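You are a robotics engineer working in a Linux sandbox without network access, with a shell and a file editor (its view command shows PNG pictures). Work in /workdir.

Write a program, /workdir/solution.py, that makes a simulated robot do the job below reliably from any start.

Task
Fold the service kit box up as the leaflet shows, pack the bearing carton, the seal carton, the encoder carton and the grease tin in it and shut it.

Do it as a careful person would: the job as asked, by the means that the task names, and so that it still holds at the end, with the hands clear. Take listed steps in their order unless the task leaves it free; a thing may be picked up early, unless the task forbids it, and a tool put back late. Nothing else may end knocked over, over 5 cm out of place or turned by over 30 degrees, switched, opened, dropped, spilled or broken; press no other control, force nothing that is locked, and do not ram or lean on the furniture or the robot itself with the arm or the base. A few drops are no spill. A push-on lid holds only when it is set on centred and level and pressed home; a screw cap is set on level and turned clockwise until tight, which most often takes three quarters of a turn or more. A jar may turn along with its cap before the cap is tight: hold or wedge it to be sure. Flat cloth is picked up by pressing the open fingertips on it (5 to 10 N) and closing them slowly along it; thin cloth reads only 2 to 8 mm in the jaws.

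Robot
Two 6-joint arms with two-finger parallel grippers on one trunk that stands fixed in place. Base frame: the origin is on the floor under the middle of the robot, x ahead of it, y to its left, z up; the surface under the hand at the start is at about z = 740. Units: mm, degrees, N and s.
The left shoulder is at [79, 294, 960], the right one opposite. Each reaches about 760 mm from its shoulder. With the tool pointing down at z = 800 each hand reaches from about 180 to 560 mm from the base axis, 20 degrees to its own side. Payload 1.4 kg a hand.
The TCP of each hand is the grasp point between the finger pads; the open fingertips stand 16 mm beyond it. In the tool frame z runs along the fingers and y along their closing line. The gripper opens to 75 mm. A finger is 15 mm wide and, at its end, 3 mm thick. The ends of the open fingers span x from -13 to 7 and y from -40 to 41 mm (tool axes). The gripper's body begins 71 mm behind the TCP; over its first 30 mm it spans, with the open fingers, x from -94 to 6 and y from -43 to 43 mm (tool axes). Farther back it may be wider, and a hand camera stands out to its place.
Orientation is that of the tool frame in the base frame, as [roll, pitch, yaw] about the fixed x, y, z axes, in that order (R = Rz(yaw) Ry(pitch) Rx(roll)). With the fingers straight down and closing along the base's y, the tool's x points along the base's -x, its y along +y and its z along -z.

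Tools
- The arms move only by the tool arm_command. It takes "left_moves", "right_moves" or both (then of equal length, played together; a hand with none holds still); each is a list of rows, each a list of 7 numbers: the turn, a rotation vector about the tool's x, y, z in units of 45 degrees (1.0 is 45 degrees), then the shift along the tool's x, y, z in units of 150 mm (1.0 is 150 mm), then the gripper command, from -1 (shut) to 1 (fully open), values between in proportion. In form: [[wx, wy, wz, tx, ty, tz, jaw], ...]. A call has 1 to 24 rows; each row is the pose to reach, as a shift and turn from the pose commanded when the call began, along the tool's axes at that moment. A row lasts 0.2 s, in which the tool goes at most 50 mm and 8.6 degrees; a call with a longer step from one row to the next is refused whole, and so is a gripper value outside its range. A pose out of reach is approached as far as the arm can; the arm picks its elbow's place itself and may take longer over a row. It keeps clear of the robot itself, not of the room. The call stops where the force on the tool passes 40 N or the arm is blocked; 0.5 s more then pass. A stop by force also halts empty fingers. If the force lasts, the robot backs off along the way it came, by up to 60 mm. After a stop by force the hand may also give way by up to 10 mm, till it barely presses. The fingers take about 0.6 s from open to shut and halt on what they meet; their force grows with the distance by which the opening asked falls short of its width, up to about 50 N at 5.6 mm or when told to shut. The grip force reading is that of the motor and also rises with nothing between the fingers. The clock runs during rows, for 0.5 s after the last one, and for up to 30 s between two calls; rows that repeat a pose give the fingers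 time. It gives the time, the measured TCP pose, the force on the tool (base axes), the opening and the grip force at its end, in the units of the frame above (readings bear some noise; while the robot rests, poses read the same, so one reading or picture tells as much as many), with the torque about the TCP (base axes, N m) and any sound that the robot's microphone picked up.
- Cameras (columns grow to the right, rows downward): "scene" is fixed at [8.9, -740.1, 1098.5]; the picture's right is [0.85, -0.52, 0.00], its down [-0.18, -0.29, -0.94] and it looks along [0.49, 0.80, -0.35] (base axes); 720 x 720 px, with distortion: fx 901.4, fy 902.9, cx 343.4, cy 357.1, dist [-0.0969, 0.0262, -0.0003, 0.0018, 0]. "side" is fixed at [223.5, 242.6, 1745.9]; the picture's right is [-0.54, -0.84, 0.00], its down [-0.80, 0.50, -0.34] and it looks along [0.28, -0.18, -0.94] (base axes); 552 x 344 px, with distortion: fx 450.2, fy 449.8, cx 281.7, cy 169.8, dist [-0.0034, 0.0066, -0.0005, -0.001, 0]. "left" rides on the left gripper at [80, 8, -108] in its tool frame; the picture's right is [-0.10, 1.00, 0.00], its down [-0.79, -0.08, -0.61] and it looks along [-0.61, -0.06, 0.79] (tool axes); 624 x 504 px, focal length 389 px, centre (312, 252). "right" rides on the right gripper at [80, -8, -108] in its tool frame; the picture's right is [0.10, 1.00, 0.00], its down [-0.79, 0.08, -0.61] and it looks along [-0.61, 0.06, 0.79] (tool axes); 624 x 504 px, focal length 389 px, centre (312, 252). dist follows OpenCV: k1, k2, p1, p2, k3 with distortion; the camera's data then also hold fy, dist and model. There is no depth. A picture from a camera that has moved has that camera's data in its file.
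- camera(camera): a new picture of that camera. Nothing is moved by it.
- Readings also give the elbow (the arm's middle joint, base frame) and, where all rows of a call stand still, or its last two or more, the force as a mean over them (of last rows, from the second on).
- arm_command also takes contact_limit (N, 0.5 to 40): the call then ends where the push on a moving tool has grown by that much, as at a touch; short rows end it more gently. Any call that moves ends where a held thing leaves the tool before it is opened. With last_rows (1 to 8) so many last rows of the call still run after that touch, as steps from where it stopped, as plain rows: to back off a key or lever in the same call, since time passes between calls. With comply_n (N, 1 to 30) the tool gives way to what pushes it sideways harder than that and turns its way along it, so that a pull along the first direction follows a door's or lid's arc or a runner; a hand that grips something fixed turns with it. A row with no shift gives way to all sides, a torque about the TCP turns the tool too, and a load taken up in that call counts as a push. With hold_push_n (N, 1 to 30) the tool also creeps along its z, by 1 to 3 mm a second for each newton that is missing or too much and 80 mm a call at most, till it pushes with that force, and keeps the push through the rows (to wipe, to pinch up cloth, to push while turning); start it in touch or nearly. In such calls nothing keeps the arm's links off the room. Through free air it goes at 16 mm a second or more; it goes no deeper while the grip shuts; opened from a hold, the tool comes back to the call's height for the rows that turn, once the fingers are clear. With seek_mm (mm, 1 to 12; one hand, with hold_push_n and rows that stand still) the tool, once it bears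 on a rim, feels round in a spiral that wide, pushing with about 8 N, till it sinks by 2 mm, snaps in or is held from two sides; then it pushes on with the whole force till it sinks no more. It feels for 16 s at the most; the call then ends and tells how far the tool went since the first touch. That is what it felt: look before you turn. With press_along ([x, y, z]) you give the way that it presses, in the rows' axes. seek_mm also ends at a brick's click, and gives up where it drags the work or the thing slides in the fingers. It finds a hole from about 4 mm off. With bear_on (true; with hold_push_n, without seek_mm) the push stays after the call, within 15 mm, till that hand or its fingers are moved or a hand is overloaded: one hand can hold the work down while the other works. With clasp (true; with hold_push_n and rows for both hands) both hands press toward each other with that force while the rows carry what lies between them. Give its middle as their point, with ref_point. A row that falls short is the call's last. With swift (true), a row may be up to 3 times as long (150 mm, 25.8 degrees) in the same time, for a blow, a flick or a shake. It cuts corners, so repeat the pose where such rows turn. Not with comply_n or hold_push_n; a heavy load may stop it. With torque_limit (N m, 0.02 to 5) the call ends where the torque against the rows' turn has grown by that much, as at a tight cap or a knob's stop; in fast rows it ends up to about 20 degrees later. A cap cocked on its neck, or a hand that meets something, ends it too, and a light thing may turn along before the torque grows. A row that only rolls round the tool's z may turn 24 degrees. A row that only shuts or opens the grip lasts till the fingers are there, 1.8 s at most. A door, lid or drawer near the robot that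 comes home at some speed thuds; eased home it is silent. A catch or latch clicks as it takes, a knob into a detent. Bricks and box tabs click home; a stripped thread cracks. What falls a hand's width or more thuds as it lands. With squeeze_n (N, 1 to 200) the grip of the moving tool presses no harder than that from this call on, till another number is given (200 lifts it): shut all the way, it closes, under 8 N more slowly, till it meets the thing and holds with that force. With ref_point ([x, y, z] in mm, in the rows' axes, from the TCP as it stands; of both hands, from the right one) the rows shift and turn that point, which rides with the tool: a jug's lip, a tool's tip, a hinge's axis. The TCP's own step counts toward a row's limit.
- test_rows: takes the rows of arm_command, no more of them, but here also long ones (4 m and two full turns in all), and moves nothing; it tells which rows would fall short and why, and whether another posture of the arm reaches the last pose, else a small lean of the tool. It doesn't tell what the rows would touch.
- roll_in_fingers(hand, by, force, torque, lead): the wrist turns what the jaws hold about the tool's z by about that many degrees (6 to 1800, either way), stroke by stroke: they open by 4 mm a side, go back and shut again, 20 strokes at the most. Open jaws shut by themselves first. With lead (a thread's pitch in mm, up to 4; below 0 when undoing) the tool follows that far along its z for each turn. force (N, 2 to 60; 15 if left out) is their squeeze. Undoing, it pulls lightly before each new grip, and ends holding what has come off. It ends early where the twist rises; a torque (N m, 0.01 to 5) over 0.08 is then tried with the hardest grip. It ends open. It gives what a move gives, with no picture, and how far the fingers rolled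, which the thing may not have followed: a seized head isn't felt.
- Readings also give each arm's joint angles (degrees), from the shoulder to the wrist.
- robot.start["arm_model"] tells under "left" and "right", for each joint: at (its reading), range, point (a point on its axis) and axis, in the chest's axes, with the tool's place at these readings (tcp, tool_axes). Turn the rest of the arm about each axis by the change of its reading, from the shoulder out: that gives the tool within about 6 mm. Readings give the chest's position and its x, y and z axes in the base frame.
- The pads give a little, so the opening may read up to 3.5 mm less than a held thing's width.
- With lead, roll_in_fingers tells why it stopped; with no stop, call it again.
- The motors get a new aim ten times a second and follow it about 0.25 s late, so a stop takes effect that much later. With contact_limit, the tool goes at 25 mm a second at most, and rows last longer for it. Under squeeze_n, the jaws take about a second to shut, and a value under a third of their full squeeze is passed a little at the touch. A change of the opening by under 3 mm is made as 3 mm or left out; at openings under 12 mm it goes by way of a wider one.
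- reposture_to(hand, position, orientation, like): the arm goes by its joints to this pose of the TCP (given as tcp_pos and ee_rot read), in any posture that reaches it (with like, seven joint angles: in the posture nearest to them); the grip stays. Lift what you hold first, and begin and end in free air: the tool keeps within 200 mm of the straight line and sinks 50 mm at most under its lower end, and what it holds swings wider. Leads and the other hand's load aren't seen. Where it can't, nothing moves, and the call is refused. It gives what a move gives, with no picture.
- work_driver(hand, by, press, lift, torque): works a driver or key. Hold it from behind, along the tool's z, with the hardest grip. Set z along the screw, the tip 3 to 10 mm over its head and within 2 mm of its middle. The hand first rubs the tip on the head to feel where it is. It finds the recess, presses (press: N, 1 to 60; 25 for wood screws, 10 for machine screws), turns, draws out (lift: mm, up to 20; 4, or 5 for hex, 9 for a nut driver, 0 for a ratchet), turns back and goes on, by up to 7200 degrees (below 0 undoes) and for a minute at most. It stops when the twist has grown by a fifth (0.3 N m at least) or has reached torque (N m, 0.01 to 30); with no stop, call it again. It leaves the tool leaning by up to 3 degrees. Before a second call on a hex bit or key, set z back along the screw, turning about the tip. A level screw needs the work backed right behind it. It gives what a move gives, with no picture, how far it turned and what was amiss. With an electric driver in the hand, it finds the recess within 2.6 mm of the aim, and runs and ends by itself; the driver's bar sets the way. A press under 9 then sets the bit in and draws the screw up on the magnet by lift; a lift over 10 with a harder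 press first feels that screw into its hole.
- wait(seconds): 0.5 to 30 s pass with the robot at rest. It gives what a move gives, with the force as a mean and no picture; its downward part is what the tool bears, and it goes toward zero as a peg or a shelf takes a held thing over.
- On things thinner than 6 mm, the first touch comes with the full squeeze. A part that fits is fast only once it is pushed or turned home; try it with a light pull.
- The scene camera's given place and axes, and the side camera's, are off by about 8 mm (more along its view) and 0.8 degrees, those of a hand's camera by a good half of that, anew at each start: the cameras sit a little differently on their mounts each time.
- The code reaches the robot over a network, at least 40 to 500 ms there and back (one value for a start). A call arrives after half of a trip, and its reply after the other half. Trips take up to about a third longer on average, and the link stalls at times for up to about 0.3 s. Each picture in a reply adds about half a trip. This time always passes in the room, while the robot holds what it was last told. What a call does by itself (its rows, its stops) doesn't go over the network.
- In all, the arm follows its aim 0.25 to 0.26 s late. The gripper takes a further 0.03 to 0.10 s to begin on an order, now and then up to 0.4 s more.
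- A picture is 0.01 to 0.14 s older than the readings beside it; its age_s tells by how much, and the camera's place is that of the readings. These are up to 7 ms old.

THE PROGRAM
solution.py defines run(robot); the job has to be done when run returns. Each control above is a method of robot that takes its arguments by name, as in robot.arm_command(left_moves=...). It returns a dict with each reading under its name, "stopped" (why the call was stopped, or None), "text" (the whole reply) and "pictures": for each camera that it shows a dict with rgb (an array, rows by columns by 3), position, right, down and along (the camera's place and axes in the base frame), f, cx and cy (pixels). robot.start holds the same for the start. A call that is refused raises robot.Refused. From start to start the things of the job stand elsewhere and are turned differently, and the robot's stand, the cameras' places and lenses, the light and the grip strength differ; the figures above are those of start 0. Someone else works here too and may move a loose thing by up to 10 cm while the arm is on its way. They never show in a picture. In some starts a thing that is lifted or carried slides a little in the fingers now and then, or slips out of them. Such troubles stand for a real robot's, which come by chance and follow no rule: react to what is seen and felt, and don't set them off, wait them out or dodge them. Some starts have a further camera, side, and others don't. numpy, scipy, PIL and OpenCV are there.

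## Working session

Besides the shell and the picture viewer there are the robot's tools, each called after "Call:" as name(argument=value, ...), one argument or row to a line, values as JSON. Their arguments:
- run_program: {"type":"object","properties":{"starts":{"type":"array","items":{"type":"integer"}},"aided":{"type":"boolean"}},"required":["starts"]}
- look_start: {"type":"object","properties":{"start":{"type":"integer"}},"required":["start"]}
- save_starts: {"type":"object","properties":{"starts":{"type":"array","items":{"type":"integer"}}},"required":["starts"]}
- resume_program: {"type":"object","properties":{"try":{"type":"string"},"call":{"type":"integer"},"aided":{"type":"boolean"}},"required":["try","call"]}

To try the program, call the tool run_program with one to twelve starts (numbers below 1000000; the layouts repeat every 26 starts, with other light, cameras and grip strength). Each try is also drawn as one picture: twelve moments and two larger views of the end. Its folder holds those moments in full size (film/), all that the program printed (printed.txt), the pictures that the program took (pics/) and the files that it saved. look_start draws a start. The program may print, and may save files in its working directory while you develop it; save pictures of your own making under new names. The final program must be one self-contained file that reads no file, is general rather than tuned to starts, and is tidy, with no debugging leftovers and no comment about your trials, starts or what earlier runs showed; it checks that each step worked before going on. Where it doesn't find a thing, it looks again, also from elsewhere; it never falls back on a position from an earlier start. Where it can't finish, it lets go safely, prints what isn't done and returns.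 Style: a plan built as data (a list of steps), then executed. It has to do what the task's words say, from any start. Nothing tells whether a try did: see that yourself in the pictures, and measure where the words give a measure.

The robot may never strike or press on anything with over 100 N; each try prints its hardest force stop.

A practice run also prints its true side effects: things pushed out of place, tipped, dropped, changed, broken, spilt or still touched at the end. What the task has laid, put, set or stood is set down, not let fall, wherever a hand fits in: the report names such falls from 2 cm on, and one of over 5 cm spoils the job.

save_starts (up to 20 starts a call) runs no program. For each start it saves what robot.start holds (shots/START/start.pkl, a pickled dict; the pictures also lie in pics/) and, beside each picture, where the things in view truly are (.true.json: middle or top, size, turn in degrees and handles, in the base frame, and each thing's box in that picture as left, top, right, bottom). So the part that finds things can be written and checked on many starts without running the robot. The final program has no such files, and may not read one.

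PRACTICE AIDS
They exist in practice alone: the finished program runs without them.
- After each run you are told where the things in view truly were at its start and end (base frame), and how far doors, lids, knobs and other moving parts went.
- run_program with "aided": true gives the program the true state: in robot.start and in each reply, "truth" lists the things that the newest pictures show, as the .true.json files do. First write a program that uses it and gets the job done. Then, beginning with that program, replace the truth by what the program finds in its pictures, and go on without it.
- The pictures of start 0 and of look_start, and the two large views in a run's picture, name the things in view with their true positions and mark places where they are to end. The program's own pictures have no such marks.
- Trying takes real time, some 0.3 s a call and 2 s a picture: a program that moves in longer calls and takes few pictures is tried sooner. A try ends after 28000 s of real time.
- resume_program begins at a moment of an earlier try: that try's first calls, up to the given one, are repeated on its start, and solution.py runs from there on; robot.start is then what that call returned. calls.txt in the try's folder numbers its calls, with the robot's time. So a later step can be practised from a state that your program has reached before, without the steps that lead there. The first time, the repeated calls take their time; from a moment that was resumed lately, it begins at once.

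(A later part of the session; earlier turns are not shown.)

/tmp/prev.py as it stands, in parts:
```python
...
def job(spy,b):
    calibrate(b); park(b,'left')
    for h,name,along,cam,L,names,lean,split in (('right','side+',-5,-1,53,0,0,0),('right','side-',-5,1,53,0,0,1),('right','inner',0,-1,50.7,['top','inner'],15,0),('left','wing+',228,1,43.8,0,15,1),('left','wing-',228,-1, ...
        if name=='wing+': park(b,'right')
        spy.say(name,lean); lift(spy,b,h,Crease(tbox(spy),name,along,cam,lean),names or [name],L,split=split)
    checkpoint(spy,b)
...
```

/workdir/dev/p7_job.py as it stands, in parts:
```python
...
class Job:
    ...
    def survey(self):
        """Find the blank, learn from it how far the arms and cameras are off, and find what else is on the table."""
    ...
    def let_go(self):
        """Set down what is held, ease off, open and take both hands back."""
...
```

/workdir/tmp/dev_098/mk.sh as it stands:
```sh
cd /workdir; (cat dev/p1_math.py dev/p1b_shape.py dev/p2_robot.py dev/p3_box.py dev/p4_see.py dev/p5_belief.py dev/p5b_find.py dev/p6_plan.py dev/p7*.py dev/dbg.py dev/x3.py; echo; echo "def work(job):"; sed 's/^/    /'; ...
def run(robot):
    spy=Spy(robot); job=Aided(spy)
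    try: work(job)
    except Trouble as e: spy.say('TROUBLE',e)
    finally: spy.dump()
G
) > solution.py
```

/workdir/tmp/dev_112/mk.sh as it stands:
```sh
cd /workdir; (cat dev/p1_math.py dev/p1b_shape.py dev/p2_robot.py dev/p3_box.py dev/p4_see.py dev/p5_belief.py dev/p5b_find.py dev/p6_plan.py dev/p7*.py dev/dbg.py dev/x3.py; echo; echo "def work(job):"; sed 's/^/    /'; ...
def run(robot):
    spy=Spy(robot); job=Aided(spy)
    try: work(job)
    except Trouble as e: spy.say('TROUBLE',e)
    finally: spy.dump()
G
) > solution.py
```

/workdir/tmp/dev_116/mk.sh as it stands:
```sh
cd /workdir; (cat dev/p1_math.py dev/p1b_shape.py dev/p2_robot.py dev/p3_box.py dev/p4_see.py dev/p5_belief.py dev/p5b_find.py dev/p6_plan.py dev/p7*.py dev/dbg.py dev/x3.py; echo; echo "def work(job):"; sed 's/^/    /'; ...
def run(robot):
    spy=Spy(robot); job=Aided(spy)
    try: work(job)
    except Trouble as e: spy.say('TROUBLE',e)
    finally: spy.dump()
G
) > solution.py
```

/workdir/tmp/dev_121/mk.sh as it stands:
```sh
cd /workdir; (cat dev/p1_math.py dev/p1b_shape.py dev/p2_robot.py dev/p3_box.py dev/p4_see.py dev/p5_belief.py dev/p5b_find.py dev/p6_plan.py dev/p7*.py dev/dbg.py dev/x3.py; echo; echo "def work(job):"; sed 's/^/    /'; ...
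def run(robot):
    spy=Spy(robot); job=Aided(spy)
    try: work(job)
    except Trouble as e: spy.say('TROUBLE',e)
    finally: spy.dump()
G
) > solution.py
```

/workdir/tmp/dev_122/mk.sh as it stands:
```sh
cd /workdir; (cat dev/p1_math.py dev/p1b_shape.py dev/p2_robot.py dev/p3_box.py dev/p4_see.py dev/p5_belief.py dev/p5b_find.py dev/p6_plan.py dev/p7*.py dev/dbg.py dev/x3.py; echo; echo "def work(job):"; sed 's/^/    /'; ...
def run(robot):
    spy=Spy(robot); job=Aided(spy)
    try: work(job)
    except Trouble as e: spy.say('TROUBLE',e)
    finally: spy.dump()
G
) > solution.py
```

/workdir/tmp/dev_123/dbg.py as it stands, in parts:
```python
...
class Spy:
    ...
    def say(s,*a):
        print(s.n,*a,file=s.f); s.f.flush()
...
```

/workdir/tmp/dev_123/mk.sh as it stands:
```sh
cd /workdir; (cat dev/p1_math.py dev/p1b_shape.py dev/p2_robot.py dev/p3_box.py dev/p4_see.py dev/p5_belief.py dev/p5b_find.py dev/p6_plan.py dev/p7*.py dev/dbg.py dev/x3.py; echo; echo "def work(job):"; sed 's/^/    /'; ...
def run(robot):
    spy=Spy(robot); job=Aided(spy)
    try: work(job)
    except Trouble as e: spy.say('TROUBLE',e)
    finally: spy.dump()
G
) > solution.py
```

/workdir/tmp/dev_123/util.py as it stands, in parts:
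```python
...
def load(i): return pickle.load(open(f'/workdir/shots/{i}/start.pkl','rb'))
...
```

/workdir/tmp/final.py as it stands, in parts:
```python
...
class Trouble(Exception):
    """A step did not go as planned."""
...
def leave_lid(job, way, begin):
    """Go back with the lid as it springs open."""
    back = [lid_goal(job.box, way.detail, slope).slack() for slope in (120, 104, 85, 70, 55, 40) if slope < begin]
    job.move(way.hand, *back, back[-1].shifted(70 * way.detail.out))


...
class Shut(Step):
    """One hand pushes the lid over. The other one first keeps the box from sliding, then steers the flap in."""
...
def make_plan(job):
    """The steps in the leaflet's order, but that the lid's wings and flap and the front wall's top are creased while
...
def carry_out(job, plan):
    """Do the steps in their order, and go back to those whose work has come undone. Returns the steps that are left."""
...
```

```bash
cd /workdir; cat > tmp/full_x.txt <<'E'
h=int(abs(job.body.robot.start['left_tcp_pos'][0])*10+abs(job.body.robot.start['right_tcp_pos'][1])*10)
if h%3==0:
    job.body.robot.start['pictures'].pop('side',None); job.fixed=['scene']; job.spy.say('HACK no side camera')
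if h%4==1:
    tuck=Shut.tuck
    def once(self,job,worker,front,shift):
        Shut.tuck=tuck; job.spy.say('HACK lid given up'); leave_lid(job,worker,135); raise Trouble('hack')
    Shut.tuck=once
job.survey()
job.spy.say('LEFT',[str(s) for s in carry_out(job,make_plan(job))])
job.let_go()
E
bash dev/mk.sh < tmp/full_x.txt; python3 -c "import solution"; python3 - <<'E'
import pickle
for i in (3,8,11,15,17,25,10,21,13,4,14,0):
    s=pickle.load(open(f'/workdir/shots/{i}/start.pkl','rb')); h=int(abs(s['left_tcp_pos'][0])*10+abs(s['right_tcp_pos'][1])*10); print(i,h%3==0,h%4==1,end='; ')
E
```

```text
3 True False; 8 False False; 11 True True; 15 False False; 17 False True; 25 False True; 10 True False; 21 False False; 13 True False; 4 False False; 14 False False; 0 True False; 
```

Call:
run_program(
  starts=[81,86,89,93,95,103,88,99,91,82,92,78],
  aided=true,
)

```text
start 81: the program ran to its end; ended at 1605 s after 949 calls; force stops 0; side effects: none; picture: runs/124_start81/film.png
truly, at the start (base frame, mm): service kit box middle [396.0, -126.0, 741.0], turned -21.0 degrees; bearing carton middle [249.0, -349.0, 748.0], turned 89.0 degrees; service kit box inside top [397.0, -125.0, 743.0], turned -21.0 degrees; seal carton middle [406.0, -490.0, 748.0], turned 38.0 degrees; encoder carton middle [607.0, 362.0, 749.0], turned 141.0 degrees; grease tin middle [323.0, 404.0, 749.0], turned -61.0 degrees; service kit box front wall middle [356.0, -227.0, 741.0], turned to -0.0 degrees (shut 90.0, open 0.0); service kit box wall top middle [346.0, -255.0, 741.0], turned to -0.0 degrees (shut 90.0, open 0.0); service kit box inner wall middle [335.0, -282.0, 741.0], turned to -0.0 degrees (shut 90.0, open 0.0); service kit box left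 front ear middle [247.0, -183.0, 741.0], turned to -0.0 degrees (shut 90.0, open 0.0); service kit box left back ear middle [325.0, 17.0, 741.0], turned to 0.0 degrees (shut 90.0, open 0.0); service kit box right front ear middle [467.0, -270.0, 741.0], turned to -0.0 degrees (shut 90.0, open 0.0); service kit box left side middle [286.0, -83.0, 741.0], turned to 0.0 degrees (shut 90.0, open 0.0); service kit box left lid wing middle [374.0, 113.0, 741.0], turned to 0.0 degrees (shut 90.0, open 0.0); service kit box right side middle [506.0, -170.0, 741.0], turned to 0.0 degrees (shut 90.0, open 0.0); service kit box back wall middle [436.0, -26.0, 741.0], turned to -0.0 degrees (shut 90.0, open 0.0)
truly, at the end (base frame, mm): service kit box middle [360.0, -35.0, 741.0], turned 0.0 degrees; bearing carton middle [316.0, -65.0, 751.0], turned 90.0 degrees; service kit box inside top [360.0, -34.0, 743.0], turned 0.0 degrees; seal carton middle [397.0, -60.0, 751.0], turned -180.0 degrees; encoder carton middle [318.0, 2.0, 752.0], turned 91.0 degrees; grease tin middle [401.0, -1.0, 752.0], turned 135.0 degrees; service kit box wall top middle [360.0, -114.0, 795.0], turned to 79.0 degrees (shut 90.0, open 0.0); service kit box front wall middle [360.0, -117.0, 768.0], turned to 89.6 degrees (shut 90.0, open 0.0); service kit box inner wall middle [360.0, -110.0, 770.0], turned to 100.1 degrees (shut 90.0, open 0.0); service kit box lid flap middle [360.0, -106.0, 766.0], turned to 85.1 degrees (shut 90.0, open 0.0); service kit box lid middle [360.0, -28.0, 791.0], turned to 94.7 degrees (shut 90.0, open 0.0); service kit box back wall middle [360.0, 47.0, 768.0], turned to 87.8 degrees (shut 90.0, open 0.0); service kit box left back ear middle [298.0, 43.0,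 768.0], turned to 89.8 degrees (shut 90.0, open 0.0); service kit box right back ear middle [422.0, 43.0, 768.0], turned to 89.8 degrees (shut 90.0, open 0.0); service kit box left side middle [268.0, -36.0, 768.0], turned to 89.7 degrees (shut 90.0, open 0.0); service kit box left lid wing middle [273.0, -31.0, 771.0], turned to 89.3 degrees (shut 90.0, open 0.0)
truly, parts that move: service kit box front wall turns from 90 (shut) to 0 (open) degrees: -0 at the start, -0.2 to 90.6 on the way, 89.6 at the end; service kit box wall top turns from 90 (shut) to 0 (open) degrees: -0 at the start, -1.3 to 85.5 on the way, 79 at the end; service kit box inner wall turns from 90 (shut) to 0 (open) degrees: -0 at the start, -0.3 to 126.6 on the way, 100.1 at the end; service kit box left front ear turns from 90 (shut) to 0 (open) degrees: -0 at the start, -62.9 to 156.2 on the way, 89.6 at the end; service kit box left back ear turns from 90 (shut) to 0 (open) degrees: 0 at the start, -62.9 to 156.2 on the way, 89.8 at the end; service kit box right front ear turns from 90 (shut) to 0 (open) degrees: -0 at the start, -11.5 to 156.7 on the way, 89.6 at the end; service kit box left side turns from 90 (shut) to 0 (open) degrees: 0 at the start, 0 to 157.1 on the way, 89.7 at the end; service kit box left lid wing turns from 90 (shut) to 0 (open) degrees: 0 at the start, 0 to 162 on the way, 89.3 at the end

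start 86: the program ran to its end; ended at 1947 s after 1110 calls; force stops 1, the hardest at 40 N; side effects: none; picture: runs/124_start86/film.png
truly, at the start (base frame, mm): service kit box middle [389.0, -81.0, 741.0], turned 13.0 degrees; bearing carton middle [468.0, -325.0, 748.0], turned -98.0 degrees; service kit box inside top [389.0, -80.0, 743.0], turned 13.0 degrees; seal carton middle [383.0, -419.0, 748.0], turned -50.0 degrees; encoder carton middle [424.0, 321.0, 749.0], turned -75.0 degrees; grease tin middle [627.0, 139.0, 749.0], turned -59.0 degrees; service kit box lid middle [342.0, 125.0, 741.0], turned to -0.0 degrees (shut 90.0, open 0.0); service kit box left lid wing middle [237.0, 104.0, 741.0], turned to 0.0 degrees (shut 90.0, open 0.0); service kit box back wall middle [365.0, 24.0, 741.0], turned to -0.0 degrees (shut 90.0, open 0.0); service kit box left front ear middle [299.0, -213.0, 741.0], turned to -0.0 degrees (shut 90.0, open 0.0); service kit box lid flap middle [320.0, 220.0, 741.0], turned to 0.0 degrees (shut 90.0, open 0.0); service kit box front wall middle [414.0, -187.0, 741.0], turned to -0.0 degrees (shut 90.0, open 0.0); service kit box left back ear middle [250.0, -3.0, 741.0], turned to 0.0 degrees (shut 90.0, open 0.0); service kit box wall top middle [421.0, -216.0, 741.0], turned to -0.0 degrees (shut 90.0, open 0.0); service kit box right lid wing middle [446.0, 152.0, 741.0], turned to 0.0 degrees (shut 90.0, open 0.0); service kit box inner wall middle [427.0, -245.0, 741.0], turned to -0.0 degrees (shut 90.0, open 0.0)
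truly, at the end (base frame, mm): service kit box middle [471.0, -79.0, 741.0], turned 1.0 degrees; bearing carton middle [426.0, -110.0, 751.0], turned 91.0 degrees; service kit box inside top [471.0, -78.0, 743.0], turned 1.0 degrees; seal carton middle [509.0, -104.0, 751.0], turned 91.0 degrees; encoder carton middle [428.0, -44.0, 752.0], turned -89.0 degrees; grease tin middle [511.0, -37.0, 752.0], turned -13.0 degrees; service kit box wall top middle [472.0, -158.0, 796.0], turned to 73.9 degrees (shut 90.0, open 0.0); service kit box front wall middle [472.0, -161.0, 768.0], turned to 89.7 degrees (shut 90.0, open 0.0); service kit box inner wall middle [472.0, -154.0, 770.0], turned to 105.0 degrees (shut 90.0, open 0.0); service kit box lid flap middle [472.0, -150.0, 766.0], turned to 85.1 degrees (shut 90.0, open 0.0); service kit box left side middle [379.0, -82.0, 768.0], turned to 89.7 degrees (shut 90.0, open 0.0); service kit box left lid wing middle [383.0, -77.0, 771.0], turned to 88.5 degrees (shut 90.0, open 0.0); service kit box lid middle [470.0, -72.0, 791.0], turned to 94.7 degrees (shut 90.0, open 0.0); service kit box left back ear middle [406.0, -2.0, 768.0], turned to 89.5 degrees (shut 90.0, open 0.0); service kit box right lid wing middle [557.0, -73.0, 771.0], turned to 91.0 degrees (shut 90.0, open 0.0); service kit box right side middle [562.0, -77.0, 768.0], turned to 89.7 degrees (shut 90.0, open 0.0)
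truly, parts that move: service kit box lid turns from 90 (shut) to 0 (open) degrees: -0 at the start, -0.8 to 94.7 on the way, 94.7 at the end; service kit box left lid wing turns from 90 (shut) to 0 (open) degrees: 0 at the start, 0 to 159.4 on the way, 88.5 at the end; service kit box back wall turns from 90 (shut) to 0 (open) degrees: -0 at the start, -2.3 to 90.5 on the way, 87.8 at the end; service kit box left front ear turns from 90 (shut) to 0 (open) degrees: -0 at the start, -41.8 to 156.3 on the way, 89.6 at the end; service kit box lid flap turns from 90 (shut) to 0 (open) degrees: 0 at the start, 0 to 117.7 on the way, 85.1 at the end; service kit box front wall turns from 90 (shut) to 0 (open) degrees: -0 at the start, -0.2 to 90.6 on the way, 89.7 at the end; service kit box left back ear turns from 90 (shut) to 0 (open) degrees: 0 at the start, -41.7 to 156.3 on the way, 89.5 at the end; service kit box wall top turns from 90 (shut) to 0 (open) degrees: -0 at the start, -1.1 to 79.4 on the way, 73.9 at the end
shut lid: hack

start 89: the program ran to its end; ended at 1889 s after 1077 calls; force stops 1, the hardest at 40 N; side effects: none; picture: runs/124_start89/film.png
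truly, at the start (base frame, mm): service kit box middle [451.0, 18.0, 741.0], turned 0.0 degrees; bearing carton middle [354.0, -257.0, 748.0], turned -87.0 degrees; service kit box inside top [451.0, 19.0, 743.0], turned 0.0 degrees; seal carton middle [552.0, -265.0, 748.0], turned 50.0 degrees; encoder carton middle [383.0, 513.0, 749.0], turned 98.0 degrees; grease tin middle [322.0, 405.0, 749.0], turned 153.0 degrees; service kit box left front ear middle [334.0, -91.0, 741.0], turned to -0.0 degrees (shut 90.0, open 0.0); service kit box left side middle [333.0, 17.0, 741.0], turned to 0.0 degrees (shut 90.0, open 0.0); service kit box front wall middle [452.0, -91.0, 741.0], turned to -0.0 degrees (shut 90.0, open 0.0); service kit box left lid wing middle [342.0, 231.0, 741.0], turned to 0.0 degrees (shut 90.0, open 0.0); service kit box wall top middle [452.0, -120.0, 741.0], turned to -0.0 degrees (shut 90.0, open 0.0); service kit box inner wall middle [452.0, -150.0, 741.0], turned to -0.0 degrees (shut 90.0, open 0.0); service kit box left back ear middle [332.0, 124.0, 741.0], turned to 0.0 degrees (shut 90.0, open 0.0); service kit box lid middle [449.0, 229.0, 741.0], turned to 0.0 degrees (shut 90.0, open 0.0); service kit box lid flap middle [448.0, 327.0, 741.0], turned to 0.0 degrees (shut 90.0, open 0.0); service kit box back wall middle [450.0, 126.0, 741.0], turned to -0.0 degrees (shut 90.0, open 0.0)
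truly, at the end (base frame, mm): service kit box middle [482.0, -77.0, 741.0], turned 2.0 degrees; bearing carton middle [439.0, -107.0, 751.0], turned 92.0 degrees; service kit box inside top [482.0, -75.0, 743.0], turned 2.0 degrees; seal carton middle [520.0, -103.0, 751.0], turned 92.0 degrees; encoder carton middle [441.0, -40.0, 752.0], turned -88.0 degrees; grease tin middle [527.0, -38.0, 752.0], turned 82.0 degrees; service kit box wall top middle [485.0, -155.0, 795.0], turned to 76.9 degrees (shut 90.0, open 0.0); service kit box front wall middle [485.0, -158.0, 768.0], turned to 89.6 degrees (shut 90.0, open 0.0); service kit box inner wall middle [485.0, -151.0, 770.0], turned to 102.1 degrees (shut 90.0, open 0.0); service kit box lid flap middle [485.0, -147.0, 767.0], turned to 85.4 degrees (shut 90.0, open 0.0); service kit box left side middle [391.0, -79.0, 768.0], turned to 90.0 degrees (shut 90.0, open 0.0); service kit box left lid wing middle [395.0, -75.0, 771.0], turned to 88.1 degrees (shut 90.0, open 0.0); service kit box lid middle [482.0, -69.0, 792.0], turned to 94.4 degrees (shut 90.0, open 0.0); service kit box left back ear middle [418.0, 0.0, 768.0], turned to 89.5 degrees (shut 90.0, open 0.0); service kit box right lid wing middle [569.0, -69.0, 771.0], turned to 90.0 degrees (shut 90.0, open 0.0); service kit box right side middle [574.0, -74.0, 768.0], turned to 89.7 degrees (shut 90.0, open 0.0)
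truly, parts that move: service kit box left front ear turns from 90 (shut) to 0 (open) degrees: -0 at the start, -42.7 to 156.2 on the way, 89.6 at the end; service kit box left side turns from 90 (shut) to 0 (open) degrees: 0 at the start, 0 to 150.6 on the way, 90 at the end; service kit box front wall turns from 90 (shut) to 0 (open) degrees: -0 at the start, -0.3 to 92.8 on the way, 89.6 at the end; service kit box left lid wing turns from 90 (shut) to 0 (open) degrees: 0 at the start, 0 to 153.5 on the way, 88.1 at the end; service kit box wall top turns from 90 (shut) to 0 (open) degrees: -0 at the start, -1.4 to 82.5 on the way, 76.9 at the end; service kit box inner wall turns from 90 (shut) to 0 (open) degrees: -0 at the start, -0.4 to 128.2 on the way, 102.1 at the end; service kit box left back ear turns from 90 (shut) to 0 (open) degrees: 0 at the start, -37.8 to 155.9 on the way, 89.5 at the end; service kit box lid turns from 90 (shut) to 0 (open) degrees: 0 at the start, -0.9 to 94.4 on the way, 94.4 at the end
roll inner: stopped in row 1 (right hand): the force on the tool passed its limit at 40 N (the readings are from after the stop); the commanded pose is now the measured one

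start 93: the program ran to its end; ended at 1895 s after 1071 calls; force stops 0; side effects: none; picture: runs/124_start93/film.png
truly, at the start (base frame, mm): service kit box middle [498.0, 43.0, 741.0], turned -1.0 degrees; bearing carton middle [551.0, -224.0, 748.0], turned 60.0 degrees; service kit box inside top [498.0, 44.0, 743.0], turned -1.0 degrees; seal carton middle [456.0, -417.0, 748.0], turned 165.0 degrees; encoder carton middle [402.0, 362.0, 749.0], turned -109.0 degrees; grease tin middle [523.0, 475.0, 749.0], turned -97.0 degrees; service kit box left back ear middle [382.0, 153.0, 741.0], turned to 0.0 degrees (shut 90.0, open 0.0); service kit box left lid wing middle [395.0, 260.0, 741.0], turned to 0.0 degrees (shut 90.0, open 0.0); service kit box left side middle [380.0, 45.0, 741.0], turned to 0.0 degrees (shut 90.0, open 0.0); service kit box lid middle [503.0, 254.0, 741.0], turned to -0.0 degrees (shut 90.0, open 0.0); service kit box back wall middle [500.0, 151.0, 741.0], turned to -0.0 degrees (shut 90.0, open 0.0); service kit box lid flap middle [505.0, 352.0, 741.0], turned to 0.0 degrees (shut 90.0, open 0.0); service kit box left front ear middle [378.0, -62.0, 741.0], turned to -0.0 degrees (shut 90.0, open 0.0); service kit box right lid wing middle [610.0, 255.0, 741.0], turned to 0.0 degrees (shut 90.0, open 0.0); service kit box right back ear middle [618.0, 148.0, 741.0], turned to 0.0 degrees (shut 90.0, open 0.0); service kit box front wall middle [496.0, -66.0, 741.0], turned to -0.0 degrees (shut 90.0, open 0.0)
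truly, at the end (base frame, mm): service kit box middle [439.0, 3.0, 741.0], turned 15.0 degrees; service kit box left front ear middle [399.0, -89.0, 768.0], turned to 89.6 degrees (shut 90.0, open 0.0); service kit box back wall middle [417.0, 83.0, 768.0], turned to 87.8 degrees (shut 90.0, open 0.0); service kit box wall top middle [459.0, -72.0, 795.0], turned to 76.3 degrees (shut 90.0, open 0.0); service kit box left back ear middle [358.0, 62.0, 768.0], turned to 89.7 degrees (shut 90.0, open 0.0); service kit box front wall middle [460.0, -76.0, 768.0], turned to 89.6 degrees (shut 90.0, open 0.0); service kit box inner wall middle [458.0, -69.0, 770.0], turned to 102.7 degrees (shut 90.0, open 0.0); service kit box lid flap middle [457.0, -64.0, 766.0], turned to 85.4 degrees (shut 90.0, open 0.0); service kit box left side middle [350.0, -21.0, 768.0], turned to 89.7 degrees (shut 90.0, open 0.0); service kit box left lid wing middle [353.0, -15.0, 771.0], turned to 88.1 degrees (shut 90.0, open 0.0); service kit box lid middle [437.0, 10.0, 791.0], turned to 94.5 degrees (shut 90.0, open 0.0); service kit box right lid wing middle [520.0, 30.0, 771.0], turned to 93.3 degrees (shut 90.0, open 0.0); service kit box right side middle [527.0, 28.0, 768.0], turned to 89.7 degrees (shut 90.0, open 0.0)
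truly, parts that move: service kit box left back ear turns from 90 (shut) to 0 (open) degrees: 0 at the start, -34.8 to 156.1 on the way, 89.7 at the end; service kit box left lid wing turns from 90 (shut) to 0 (open) degrees: 0 at the start, 0 to 153 on the way, 88.1 at the end; service kit box left side turns from 90 (shut) to 0 (open) degrees: 0 at the start, 0 to 149.1 on the way, 89.7 at the end; service kit box lid turns from 90 (shut) to 0 (open) degrees: -0 at the start, -0.6 to 94.5 on the way, 94.5 at the end; service kit box back wall turns from 90 (shut) to 0 (open) degrees: -0 at the start, -1.3 to 90.5 on the way, 87.8 at the end; service kit box lid flap turns from 90 (shut) to 0 (open) degrees: 0 at the start, 0 to 127.5 on the way, 85.4 at the end; service kit box left front ear turns from 90 (shut) to 0 (open) degrees: -0 at the start, -34.9 to 156.4 on the way, 89.6 at the end; service kit box right lid wing turns from 90 (shut) to 0 (open) degrees: 0 at the start, 0 to 168.5 on the way, 93.3 at the end

start 95: the program ran to its end; ended at 1784 s after 1020 calls; force stops 0; side effects: none; picture: runs/124_start95/film.png
truly, at the start (base frame, mm): service kit box middle [391.0, -77.0, 741.0], turned 0.0 degrees; bearing carton middle [302.0, -438.0, 748.0], turned 109.0 degrees; service kit box inside top [391.0, -75.0, 743.0], turned 0.0 degrees; seal carton middle [438.0, -441.0, 748.0], turned -105.0 degrees; encoder carton middle [551.0, 367.0, 749.0], turned 67.0 degrees; grease tin middle [265.0, 311.0, 749.0], turned 45.0 degrees; service kit box front wall middle [390.0, -185.0, 741.0], turned to -0.0 degrees (shut 90.0, open 0.0); service kit box wall top middle [390.0, -215.0, 741.0], turned to -0.0 degrees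 (shut 90.0, open 0.0); service kit box left front ear middle [272.0, -184.0, 741.0], turned to -0.0 degrees (shut 90.0, open 0.0); service kit box inner wall middle [390.0, -244.0, 741.0], turned to -0.0 degrees (shut 90.0, open 0.0); service kit box left side middle [272.0, -76.0, 741.0], turned to 0.0 degrees (shut 90.0, open 0.0); service kit box left back ear middle [273.0, 31.0, 741.0], turned to 0.0 degrees (shut 90.0, open 0.0); service kit box right front ear middle [508.0, -185.0, 741.0], turned to -0.0 degrees (shut 90.0, open 0.0); service kit box left lid wing middle [284.0, 138.0, 741.0], turned to 0.0 degrees (shut 90.0, open 0.0); service kit box right side middle [509.0, -77.0, 741.0], turned to 0.0 degrees (shut 90.0, open 0.0); service kit box back wall middle [391.0, 31.0, 741.0], turned to -0.0 degrees (shut 90.0, open 0.0)
truly, at the end (base frame, mm): service kit box middle [410.0, -80.0, 741.0], turned 1.0 degrees; bearing carton middle [365.0, -109.0, 751.0], turned -91.0 degrees; service kit box inside top [410.0, -79.0, 743.0], turned 1.0 degrees; seal carton middle [447.0, -106.0, 751.0], turned 90.0 degrees; encoder carton middle [368.0, -43.0, 752.0], turned -91.0 degrees; grease tin middle [451.0, -45.0, 752.0], turned 46.0 degrees; service kit box wall top middle [411.0, -159.0, 795.0], turned to 74.8 degrees (shut 90.0, open 0.0); service kit box left front ear middle [349.0, -159.0, 768.0], turned to 89.6 degrees (shut 90.0, open 0.0); service kit box front wall middle [411.0, -162.0, 768.0], turned to 89.7 degrees (shut 90.0, open 0.0); service kit box inner wall middle [411.0, -155.0, 770.0], turned to 104.2 degrees (shut 90.0, open 0.0); service kit box lid flap middle [411.0, -150.0, 772.0], turned to 87.4 degrees (shut 90.0, open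 0.0); service kit box right front ear middle [473.0, -158.0, 768.0], turned to 89.6 degrees (shut 90.0, open 0.0); service kit box lid middle [410.0, -73.0, 794.0], turned to 92.4 degrees (shut 90.0, open 0.0); service kit box left lid wing middle [323.0, -77.0, 774.0], turned to 89.3 degrees (shut 90.0, open 0.0); service kit box left side middle [319.0, -81.0, 768.0], turned to 89.8 degrees (shut 90.0, open 0.0); service kit box right lid wing middle [496.0, -76.0, 774.0], turned to 93.4 degrees (shut 90.0, open 0.0)
truly, parts that move: service kit box front wall turns from 90 (shut) to 0 (open) degrees: -0 at the start, -0.2 to 90.9 on the way, 89.7 at the end; service kit box wall top turns from 90 (shut) to 0 (open) degrees: -0 at the start, -1.4 to 79.6 on the way, 74.8 at the end; service kit box left front ear turns from 90 (shut) to 0 (open) degrees: -0 at the start, -44.2 to 156 on the way, 89.6 at the end; service kit box inner wall turns from 90 (shut) to 0 (open) degrees: -0 at the start, -0 to 125.5 on the way, 104.2 at the end; service kit box left side turns from 90 (shut) to 0 (open) degrees: 0 at the start, 0 to 151.6 on the way, 89.8 at the end; service kit box left back ear turns from 90 (shut) to 0 (open) degrees: 0 at the start, -44.2 to 155.8 on the way, 89.5 at the end; service kit box right front ear turns from 90 (shut) to 0 (open) degrees: -0 at the start, -29 to 156.7 on the way, 89.6 at the end; service kit box left lid wing turns from 90 (shut) to 0 (open) degrees: 0 at the start, 0 to 159.4 on the way, 89.3 at the end

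start 103: the program ran to its end; ended at 1704 s after 1077 calls; force stops 1, the hardest at 40 N; side effects: none; picture: runs/124_start103/film.png
truly, at the start (base frame, mm): service kit box middle [457.0, -28.0, 741.0], turned 0.0 degrees; bearing carton middle [384.0, -449.0, 748.0], turned -152.0 degrees; service kit box inside top [457.0, -27.0, 743.0], turned 0.0 degrees; seal carton middle [611.0, -319.0, 748.0], turned -27.0 degrees; encoder carton middle [603.0, 352.0, 749.0], turned -13.0 degrees; grease tin middle [466.0, 455.0, 749.0], turned -113.0 degrees; service kit box left front ear middle [338.0, -135.0, 741.0], turned to -0.0 degrees (shut 90.0, open 0.0); service kit box left side middle [338.0, -28.0, 741.0], turned to 0.0 degrees (shut 90.0, open 0.0); service kit box wall top middle [456.0, -167.0, 741.0], turned to -0.0 degrees (shut 90.0, open 0.0); service kit box front wall middle [456.0, -137.0, 741.0], turned to -0.0 degrees (shut 90.0, open 0.0); service kit box inner wall middle [456.0, -196.0, 741.0], turned to -0.0 degrees (shut 90.0, open 0.0); service kit box lid flap middle [458.0, 281.0, 741.0], turned to 0.0 degrees (shut 90.0, open 0.0); service kit box left back ear middle [339.0, 80.0, 741.0], turned to 0.0 degrees (shut 90.0, open 0.0); service kit box right front ear middle [574.0, -137.0, 741.0], turned to -0.0 degrees (shut 90.0, open 0.0); service kit box back wall middle [457.0, 80.0, 741.0], turned to -0.0 degrees (shut 90.0, open 0.0); service kit box left lid wing middle [350.0, 187.0, 741.0], turned to 0.0 degrees (shut 90.0, open 0.0)
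truly, at the end (base frame, mm): service kit box middle [446.0, 44.0, 741.0], turned 16.0 degrees; bearing carton middle [413.0, 1.0, 751.0], turned 17.0 degrees; service kit box inside top [446.0, 46.0, 743.0], turned 16.0 degrees; seal carton middle [489.0, 24.0, 751.0], turned 105.0 degrees; encoder carton middle [394.0, 72.0, 752.0], turned -74.0 degrees; grease tin middle [475.0, 93.0, 752.0], turned -82.0 degrees; service kit box back wall middle [424.0, 123.0, 768.0], turned to 90.2 degrees (shut 90.0, open 0.0); service kit box left back ear middle [365.0, 103.0, 768.0], turned to 89.7 degrees (shut 90.0, open 0.0); service kit box right back ear middle [485.0, 137.0, 768.0], turned to 89.7 degrees (shut 90.0, open 0.0); service kit box lid middle [445.0, 49.0, 791.0], turned to 92.3 degrees (shut 90.0, open 0.0); service kit box wall top middle [467.0, -31.0, 795.0], turned to 74.9 degrees (shut 90.0, open 0.0); service kit box left lid wing middle [361.0, 23.0, 771.0], turned to 88.1 degrees (shut 90.0, open 0.0); service kit box left side middle [358.0, 19.0, 768.0], turned to 89.5 degrees (shut 90.0, open 0.0); service kit box right lid wing middle [528.0, 70.0, 771.0], turned to 93.0 degrees (shut 90.0, open 0.0); service kit box front wall middle [468.0, -34.0, 768.0], turned to 89.7 degrees (shut 90.0, open 0.0); service kit box inner wall middle [466.0, -27.0, 770.0], turned to 104.1 degrees (shut 90.0, open 0.0)
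truly, parts that move: service kit box left front ear turns from 90 (shut) to 0 (open) degrees: -0 at the start, -41.8 to 156.4 on the way, 89.6 at the end; service kit box left side turns from 90 (shut) to 0 (open) degrees: 0 at the start, 0 to 150.8 on the way, 89.5 at the end; service kit box wall top turns from 90 (shut) to 0 (open) degrees: -0 at the start, -0.9 to 80.2 on the way, 74.9 at the end; service kit box front wall turns from 90 (shut) to 0 (open) degrees: -0 at the start, -0.2 to 93.3 on the way, 89.7 at the end; service kit box inner wall turns from 90 (shut) to 0 (open) degrees: -0 at the start, -0.4 to 126.8 on the way, 104.1 at the end; service kit box lid flap turns from 90 (shut) to 0 (open) degrees: 0 at the start, 0 to 123.1 on the way, 88 at the end; service kit box left back ear turns from 90 (shut) to 0 (open) degrees: 0 at the start, -41.7 to 156 on the way, 89.7 at the end; service kit box right front ear turns from 90 (shut) to 0 (open) degrees: -0 at the start, -17.2 to 156.6 on the way, 89.6 at the end
roll inner: stopped in row 1 (right hand): the force on the tool passed its limit at 40 N (the readings are from after the stop); the commanded pose is now the measured one

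start 88: the program ran to its end; ended at 1735 s after 1041 calls; force stops 0; side effects: none; picture: runs/124_start88/film.png
truly, at the start (base frame, mm): service kit box middle [391.0, 46.0, 741.0], turned -156.0 degrees; bearing carton middle [677.0, -140.0, 748.0], turned 113.0 degrees; service kit box inside top [392.0, 44.0, 743.0], turned -156.0 degrees; seal carton middle [285.0, -174.0, 748.0], turned -100.0 degrees; encoder carton middle [573.0, 441.0, 749.0], turned -153.0 degrees; grease tin middle [453.0, 411.0, 749.0], turned 47.0 degrees; service kit box right side middle [283.0, -1.0, 741.0], turned to 0.0 degrees (shut 90.0, open 0.0); service kit box right back ear middle [326.0, -100.0, 741.0], turned to 0.0 degrees (shut 90.0, open 0.0); service kit box right front ear middle [240.0, 97.0, 741.0], turned to -0.0 degrees (shut 90.0, open 0.0); service kit box back wall middle [434.0, -53.0, 741.0], turned to -0.0 degrees (shut 90.0, open 0.0); service kit box right lid wing middle [378.0, -194.0, 741.0], turned to 0.0 degrees (shut 90.0, open 0.0); service kit box front wall middle [348.0, 145.0, 741.0], turned to -0.0 degrees (shut 90.0, open 0.0); service kit box lid middle [475.0, -148.0, 741.0], turned to 0.0 degrees (shut 90.0, open 0.0); service kit box wall top middle [336.0, 173.0, 741.0], turned to -0.0 degrees (shut 90.0, open 0.0); service kit box inner wall middle [324.0, 200.0, 741.0], turned to -0.0 degrees (shut 90.0, open 0.0); service kit box left side middle [499.0, 93.0, 741.0], turned to 0.0 degrees (shut 90.0, open 0.0)
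truly, at the end (base frame, mm): service kit box middle [458.0, 37.0, 741.0], turned -180.0 degrees; bearing carton middle [497.0, 75.0, 751.0], turned 177.0 degrees; service kit box inside top [458.0, 35.0, 743.0], turned -180.0 degrees; seal carton middle [419.0, 66.0, 751.0], turned 0.0 degrees; encoder carton middle [494.0, 8.0, 752.0], turned 91.0 degrees; grease tin middle [412.0, 5.0, 752.0], turned -57.0 degrees; service kit box wall top middle [458.0, 115.0, 795.0], turned to 77.6 degrees (shut 90.0, open 0.0); service kit box front wall middle [458.0, 119.0, 768.0], turned to 89.6 degrees (shut 90.0, open 0.0); service kit box inner wall middle [458.0, 112.0, 770.0], turned to 101.4 degrees (shut 90.0, open 0.0); service kit box lid flap middle [458.0, 107.0, 766.0], turned to 85.2 degrees (shut 90.0, open 0.0); service kit box right back ear middle [396.0, -42.0, 768.0], turned to 90.0 degrees (shut 90.0, open 0.0); service kit box right side middle [366.0, 36.0, 768.0], turned to 89.7 degrees (shut 90.0, open 0.0); service kit box right lid wing middle [372.0, 32.0, 771.0], turned to 91.8 degrees (shut 90.0, open 0.0); service kit box lid middle [458.0, 30.0, 791.0], turned to 94.7 degrees (shut 90.0, open 0.0); service kit box back wall middle [458.0, -46.0, 768.0], turned to 87.8 degrees (shut 90.0, open 0.0); service kit box left back ear middle [521.0, -41.0, 768.0], turned to 89.8 degrees (shut 90.0, open 0.0)
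truly, parts that move: service kit box right side turns from 90 (shut) to 0 (open) degrees: 0 at the start, 0 to 143.1 on the way, 89.7 at the end; service kit box right back ear turns from 90 (shut) to 0 (open) degrees: 0 at the start, -17.7 to 155.7 on the way, 90 at the end; service kit box right front ear turns from 90 (shut) to 0 (open) degrees: -0 at the start, -17.7 to 156 on the way, 89.6 at the end; service kit box back wall turns from 90 (shut) to 0 (open) degrees: -0 at the start, -2.4 to 90.5 on the way, 87.8 at the end; service kit box right lid wing turns from 90 (shut) to 0 (open) degrees: 0 at the start, 0 to 169.9 on the way, 91.8 at the end; service kit box front wall turns from 90 (shut) to 0 (open) degrees: -0 at the start, -0.2 to 90.5 on the way, 89.6 at the end; service kit box lid turns from 90 (shut) to 0 (open) degrees: 0 at the start, -1 to 94.7 on the way, 94.7 at the end; service kit box wall top turns from 90 (shut) to 0 (open) degrees: -0 at the start, -0.2 to 82.1 on the way, 77.6 at the end
shut lid: hack

start 99: the program ran to its end; ended at 1881 s after 1099 calls; force stops 0; side effects: none; picture: runs/124_start99/film.png
truly, at the start (base frame, mm): service kit box middle [488.0, -151.0, 741.0], turned -8.0 degrees; bearing carton middle [508.0, -480.0, 748.0], turned -150.0 degrees; service kit box inside top [489.0, -149.0, 743.0], turned -8.0 degrees; seal carton middle [431.0, -436.0, 748.0], turned 121.0 degrees; encoder carton middle [716.0, 341.0, 749.0], turned -3.0 degrees; grease tin middle [418.0, 253.0, 749.0], turned 5.0 degrees; service kit box left front ear middle [357.0, -241.0, 741.0], turned to -0.0 degrees (shut 90.0, open 0.0); service kit box left side middle [371.0, -135.0, 741.0],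 turned to -0.0 degrees (shut 90.0, open 0.0); service kit box left back ear middle [386.0, -28.0, 741.0], turned to 0.0 degrees (shut 90.0, open 0.0); service kit box left lid wing middle [412.0, 76.0, 741.0], turned to 0.0 degrees (shut 90.0, open 0.0); service kit box front wall middle [473.0, -258.0, 741.0], turned to -0.0 degrees (shut 90.0, open 0.0); service kit box wall top middle [469.0, -288.0, 741.0], turned to -0.0 degrees (shut 90.0, open 0.0); service kit box inner wall middle [465.0, -317.0, 741.0], turned to -0.0 degrees (shut 90.0, open 0.0); service kit box back wall middle [503.0, -44.0, 741.0], turned to -0.0 degrees (shut 90.0, open 0.0); service kit box lid middle [518.0, 58.0, 741.0], turned to 0.0 degrees (shut 90.0, open 0.0); service kit box right front ear middle [590.0, -274.0, 741.0], turned to -0.0 degrees (shut 90.0, open 0.0)
truly, at the end (base frame, mm): service kit box middle [484.0, -35.0, 741.0], turned 0.0 degrees; bearing carton middle [440.0, -68.0, 751.0], turned 0.0 degrees; service kit box inside top [484.0, -34.0, 743.0], turned 0.0 degrees; seal carton middle [522.0, -63.0, 751.0], turned -90.0 degrees; encoder carton middle [665.0, 334.0, 749.0], turned -3.0 degrees; grease tin middle [453.0, 484.0, 749.0], turned 20.0 degrees; service kit box lid flap middle [482.0, 221.0, 870.0], turned to 64.1 degrees (shut 90.0, open 0.0); service kit box left lid wing middle [394.0, 149.0, 828.0], turned to 85.2 degrees (shut 90.0, open 0.0); service kit box lid middle [483.0, 157.0, 809.0], turned to -0.5 degrees (shut 90.0, open 0.0); service kit box wall top middle [485.0, -114.0, 795.0], turned to 80.5 degrees (shut 90.0, open 0.0); service kit box right lid wing middle [569.0, 150.0, 828.0], turned to 92.5 degrees (shut 90.0, open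 0.0); service kit box front wall middle [485.0, -117.0, 768.0], turned to 89.5 degrees (shut 90.0, open 0.0); service kit box inner wall middle [485.0, -110.0, 770.0], turned to 98.6 degrees (shut 90.0, open 0.0); service kit box left back ear middle [421.0, 44.0, 768.0], turned to 87.9 degrees (shut 90.0, open 0.0); service kit box left side middle [392.0, -36.0, 768.0], turned to 89.2 degrees (shut 90.0, open 0.0); service kit box back wall middle [483.0, 69.0, 755.0], turned to 31.6 degrees (shut 90.0, open 0.0)
truly, parts that move: service kit box left front ear turns from 90 (shut) to 0 (open) degrees: -0 at the start, -37.2 to 156.2 on the way, 89.6 at the end; service kit box left side turns from 90 (shut) to 0 (open) degrees: -0 at the start, -0 to 149.8 on the way, 89.2 at the end; service kit box left back ear turns from 90 (shut) to 0 (open) degrees: 0 at the start, -37.1 to 156.5 on the way, 87.9 at the end; service kit box left lid wing turns from 90 (shut) to 0 (open) degrees: 0 at the start, 0 to 153.1 on the way, 85.2 at the end; service kit box front wall turns from 90 (shut) to 0 (open) degrees: -0 at the start, -0.2 to 91.2 on the way, 89.5 at the end; service kit box wall top turns from 90 (shut) to 0 (open) degrees: -0 at the start, -1.4 to 85.1 on the way, 80.5 at the end; service kit box inner wall turns from 90 (shut) to 0 (open) degrees: -0 at the start, -0.2 to 125.3 on the way, 98.6 at the end; service kit box back wall turns from 90 (shut) to 0 (open) degrees: -0 at the start, -2.1 to 90.5 on the way, 31.6 at the end
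pack encoder carton: the left arm has no clear way back
pack encoder carton: it is out of reach
pack encoder carton: it is out of reach
pack encoder carton: it is out of reach
pack encoder carton: it is out of reach
pack encoder carton: it is out of reach

start 91: the program ran to its end; ended at 1700 s after 1035 calls; force stops 0; side effects: none; picture: runs/124_start91/film.png
truly, at the start (base frame, mm): service kit box middle [534.0, 48.0, 741.0], turned 25.0 degrees; bearing carton middle [588.0, -228.0, 748.0], turned -158.0 degrees; service kit box inside top [533.0, 50.0, 743.0], turned 25.0 degrees; seal carton middle [730.0, -265.0, 748.0], turned -167.0 degrees; encoder carton middle [463.0, 500.0, 749.0], turned -108.0 degrees; grease tin middle [372.0, 420.0, 749.0], turned -127.0 degrees; service kit box left lid wing middle [347.0, 199.0, 741.0], turned to 0.0 degrees (shut 90.0, open 0.0); service kit box lid middle [446.0, 241.0, 741.0], turned to 0.0 degrees (shut 90.0, open 0.0); service kit box left back ear middle [382.0, 97.0, 741.0], turned to 0.0 degrees (shut 90.0, open 0.0); service kit box lid flap middle [405.0, 330.0, 741.0], turned to 0.0 degrees (shut 90.0, open 0.0); service kit box back wall middle [489.0, 147.0, 741.0], turned to -0.0 degrees (shut 90.0, open 0.0); service kit box right lid wing middle [542.0, 288.0, 741.0], turned to 0.0 degrees (shut 90.0, open 0.0); service kit box left side middle [426.0, -1.0, 741.0], turned to 0.0 degrees (shut 90.0, open 0.0); service kit box right back ear middle [596.0, 195.0, 741.0], turned to 0.0 degrees (shut 90.0, open 0.0); service kit box right side middle [641.0, 97.0, 741.0], turned to 0.0 degrees (shut 90.0, open 0.0); service kit box left front ear middle [471.0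, -98.0, 741.0], turned to -0.0 degrees (shut 90.0, open 0.0)
truly, at the end (base frame, mm): service kit box middle [437.0, 41.0, 741.0], turned 15.0 degrees; bearing carton middle [403.0, 0.0, 751.0], turned -76.0 degrees; service kit box inside top [436.0, 42.0, 743.0], turned 15.0 degrees; seal carton middle [482.0, 19.0, 751.0], turned -75.0 degrees; grease tin middle [466.0, 85.0, 752.0], turned 114.0 degrees; service kit box back wall middle [415.0, 120.0, 768.0], turned to 87.8 degrees (shut 90.0, open 0.0); service kit box left back ear middle [356.0, 100.0, 768.0], turned to 89.5 degrees (shut 90.0, open 0.0); service kit box right back ear middle [476.0, 133.0, 768.0], turned to 89.8 degrees (shut 90.0, open 0.0); service kit box left front ear middle [398.0, -52.0, 768.0], turned to 89.6 degrees (shut 90.0, open 0.0); service kit box lid middle [435.0, 47.0, 791.0], turned to 94.7 degrees (shut 90.0, open 0.0); service kit box wall top middle [458.0, -35.0, 795.0], turned to 74.5 degrees (shut 90.0, open 0.0); service kit box left lid wing middle [352.0, 22.0, 771.0], turned to 91.6 degrees (shut 90.0, open 0.0); service kit box front wall middle [459.0, -38.0, 768.0], turned to 89.7 degrees (shut 90.0, open 0.0); service kit box inner wall middle [457.0, -31.0, 770.0], turned to 104.5 degrees (shut 90.0, open 0.0); service kit box left side middle [349.0, 16.0, 768.0], turned to 89.7 degrees (shut 90.0, open 0.0); service kit box right lid wing middle [519.0, 68.0, 771.0], turned to 92.4 degrees (shut 90.0, open 0.0)
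truly, parts that move: service kit box left lid wing turns from 90 (shut) to 0 (open) degrees: 0 at the start, 0 to 168.5 on the way, 91.6 at the end; service kit box lid turns from 90 (shut) to 0 (open) degrees: 0 at the start, -0.6 to 94.7 on the way, 94.7 at the end; service kit box left back ear turns from 90 (shut) to 0 (open) degrees: 0 at the start, -22.5 to 155.3 on the way, 89.5 at the end; service kit box lid flap turns from 90 (shut) to 0 (open) degrees: 0 at the start, 0 to 130.8 on the way, 85.1 at the end; service kit box back wall turns from 90 (shut) to 0 (open) degrees: -0 at the start, -1.5 to 90.5 on the way, 87.8 at the end; service kit box right lid wing turns from 90 (shut) to 0 (open) degrees: 0 at the start, 0 to 170.9 on the way, 92.4 at the end; service kit box left side turns from 90 (shut) to 0 (open) degrees: 0 at the start, 0 to 144.5 on the way, 89.7 at the end; service kit box right back ear turns from 90 (shut) to 0 (open) degrees: 0 at the start, -15.8 to 153.8 on the way, 89.8 at the end
shut lid: hack

start 82: the program ran to its end; ended at 1871 s after 1010 calls; force stops 0; side effects: none; picture: runs/124_start82/film.png
truly, at the start (base frame, mm): service kit box middle [397.0, 138.0, 741.0], turned 179.0 degrees; bearing carton middle [406.0, -265.0, 748.0], turned -160.0 degrees; service kit box inside top [397.0, 136.0, 743.0], turned 179.0 degrees; seal carton middle [612.0, -259.0, 748.0], turned -100.0 degrees; encoder carton middle [432.0, 418.0, 749.0], turned 36.0 degrees; grease tin middle [567.0, 480.0, 749.0], turned -174.0 degrees; service kit box right lid wing middle [284.0, -74.0, 741.0], turned to 0.0 degrees (shut 90.0, open 0.0); service kit box right back ear middle [276.0, 34.0, 741.0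], turned to 0.0 degrees (shut 90.0, open 0.0); service kit box lid middle [392.0, -73.0, 741.0], turned to 0.0 degrees (shut 90.0, open 0.0); service kit box back wall middle [394.0, 30.0, 741.0], turned to -0.0 degrees (shut 90.0, open 0.0); service kit box right front ear middle [282.0, 249.0, 741.0], turned to -0.0 degrees (shut 90.0, open 0.0); service kit box front wall middle [400.0, 246.0, 741.0], turned to -0.0 degrees (shut 90.0, open 0.0); service kit box wall top middle [400.0, 276.0, 741.0], turned to -0.0 degrees (shut 90.0, open 0.0); service kit box right side middle [279.0, 141.0, 741.0], turned to 0.0 degrees (shut 90.0, open 0.0); service kit box lid flap middle [389.0, -172.0, 741.0], turned to 0.0 degrees (shut 90.0, open 0.0); service kit box inner wall middle [401.0, 306.0, 741.0], turned to -0.0 degrees (shut 90.0, open 0.0)
truly, at the end (base frame, mm): service kit box middle [514.0, -4.0, 741.0], turned 179.0 degrees; bearing carton middle [555.0, 28.0, 751.0], turned -2.0 degrees; service kit box inside top [514.0, -6.0, 743.0], turned 179.0 degrees; seal carton middle [471.0, 21.0, 751.0], turned -86.0 degrees; encoder carton middle [551.0, -38.0, 752.0], turned -2.0 degrees; grease tin middle [468.0, -39.0, 752.0], turned 81.0 degrees; service kit box lid flap middle [512.0, -141.0, 942.0], turned to 66.4 degrees (shut 90.0, open 0.0); service kit box right lid wing middle [424.0, -120.0, 862.0], turned to 87.6 degrees (shut 90.0, open 0.0); service kit box lid middle [512.0, -141.0, 854.0], turned to 30.7 degrees (shut 90.0, open 0.0); service kit box right back ear middle [450.0, -82.0, 768.0], turned to 88.6 degrees (shut 90.0, open 0.0); service kit box left lid wing middle [598.0, -123.0, 862.0], turned to 92.9 degrees (shut 90.0,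 open 0.0); service kit box wall top middle [515.0, 74.0, 795.0], turned to 81.1 degrees (shut 90.0, open 0.0); service kit box back wall middle [513.0, -105.0, 761.0], turned to 45.9 degrees (shut 90.0, open 0.0); service kit box front wall middle [515.0, 77.0, 768.0], turned to 89.5 degrees (shut 90.0, open 0.0); service kit box inner wall middle [515.0, 70.0, 769.0], turned to 98.0 degrees (shut 90.0, open 0.0); service kit box right side middle [422.0, -3.0, 768.0], turned to 89.5 degrees (shut 90.0, open 0.0)
truly, parts that move: service kit box right lid wing turns from 90 (shut) to 0 (open) degrees: 0 at the start, 0 to 159.3 on the way, 87.6 at the end; service kit box right back ear turns from 90 (shut) to 0 (open) degrees: 0 at the start, -20.3 to 155.8 on the way, 88.6 at the end; service kit box lid turns from 90 (shut) to 0 (open) degrees: 0 at the start, -0.8 to 60.9 on the way, 30.7 at the end; service kit box back wall turns from 90 (shut) to 0 (open) degrees: -0 at the start, -0.9 to 90.5 on the way, 45.9 at the end; service kit box right front ear turns from 90 (shut) to 0 (open) degrees: -0 at the start, -20.3 to 156.1 on the way, 89.6 at the end; service kit box front wall turns from 90 (shut) to 0 (open) degrees: -0 at the start, -0.5 to 90.6 on the way, 89.5 at the end; service kit box wall top turns from 90 (shut) to 0 (open) degrees: -0 at the start, -0.7 to 86.6 on the way, 81.1 at the end; service kit box right side turns from 90 (shut) to 0 (open) degrees: 0 at the start, 0 to 144.1 on the way, 89.5 at the end
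shut lid: hack
shut lid: the box does not look as it should
shut lid: the box does not look as it should
shut lid: the box does not look as it should
shut lid: the box does not look as it should
shut lid: the box does not look as it should
shut lid: the box does not look as it should

start 92: the program ran to its end; ended at 1749 s after 1056 calls; force stops 0; side effects: none; picture: runs/124_start92/film.png
truly, at the start (base frame, mm): service kit box middle [469.0, -101.0, 741.0], turned -8.0 degrees; bearing carton middle [482.0, -379.0, 748.0], turned 46.0 degrees; service kit box inside top [470.0, -99.0, 743.0], turned -8.0 degrees; seal carton middle [766.0, -225.0, 748.0], turned -146.0 degrees; encoder carton middle [486.0, 433.0, 749.0], turned -159.0 degrees; grease tin middle [501.0, 300.0, 749.0], turned 55.0 degrees; service kit box left side middle [352.0, -84.0, 741.0], turned to 0.0 degrees (shut 90.0, open 0.0); service kit box left front ear middle [337.0, -190.0, 741.0], turned to -0.0 degrees (shut 90.0, open 0.0); service kit box left back ear middle [368.0, 22.0, 741.0], turned to 0.0 degrees (shut 90.0, open 0.0); service kit box front wall middle [454.0, -208.0, 741.0], turned to -0.0 degrees (shut 90.0, open 0.0); service kit box wall top middle [450.0, -238.0, 741.0], turned to -0.0 degrees (shut 90.0, open 0.0); service kit box inner wall middle [445.0, -267.0, 741.0], turned to -0.0 degrees (shut 90.0, open 0.0); service kit box back wall middle [485.0, 6.0, 741.0], turned to -0.0 degrees (shut 90.0, open 0.0); service kit box left lid wing middle [394.0, 127.0, 741.0], turned to 0.0 degrees (shut 90.0, open 0.0); service kit box right side middle [586.0, -118.0, 741.0], turned to 0.0 degrees (shut 90.0, open 0.0); service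 kit box right front ear middle [571.0, -224.0, 741.0], turned to -0.0 degrees (shut 90.0, open 0.0)
truly, at the end (base frame, mm): service kit box middle [434.0, 4.0, 741.0], turned 16.0 degrees; bearing carton middle [401.0, -37.0, 751.0], turned -164.0 degrees; service kit box inside top [434.0, 6.0, 743.0], turned 16.0 degrees; seal carton middle [479.0, -21.0, 751.0], turned -71.0 degrees; encoder carton middle [381.0, 33.0, 752.0], turned 106.0 degrees; grease tin middle [461.0, 54.0, 752.0], turned -49.0 degrees; service kit box back wall middle [412.0, 84.0, 768.0], turned to 87.8 degrees (shut 90.0, open 0.0); service kit box wall top middle [455.0, -72.0, 795.0], turned to 82.0 degrees (shut 90.0, open 0.0); service kit box left back ear middle [353.0, 63.0, 768.0], turned to 89.5 degrees (shut 90.0, open 0.0); service kit box right back ear middle [473.0, 96.0, 768.0], turned to 89.5 degrees (shut 90.0, open 0.0); service kit box front wall middle [456.0, -75.0, 768.0], turned to 89.5 degrees (shut 90.0, open 0.0); service kit box inner wall middle [454.0, -68.0, 769.0], turned to 97.2 degrees (shut 90.0, open 0.0); service kit box lid flap middle [453.0, -63.0, 767.0], turned to 85.5 degrees (shut 90.0, open 0.0); service kit box left side middle [346.0, -20.0, 768.0], turned to 89.6 degrees (shut 90.0, open 0.0); service kit box left lid wing middle [350.0, -15.0, 771.0], turned to 93.5 degrees (shut 90.0, open 0.0); service kit box lid middle [432.0, 11.0, 792.0], turned to 94.3 degrees (shut 90.0, open 0.0)
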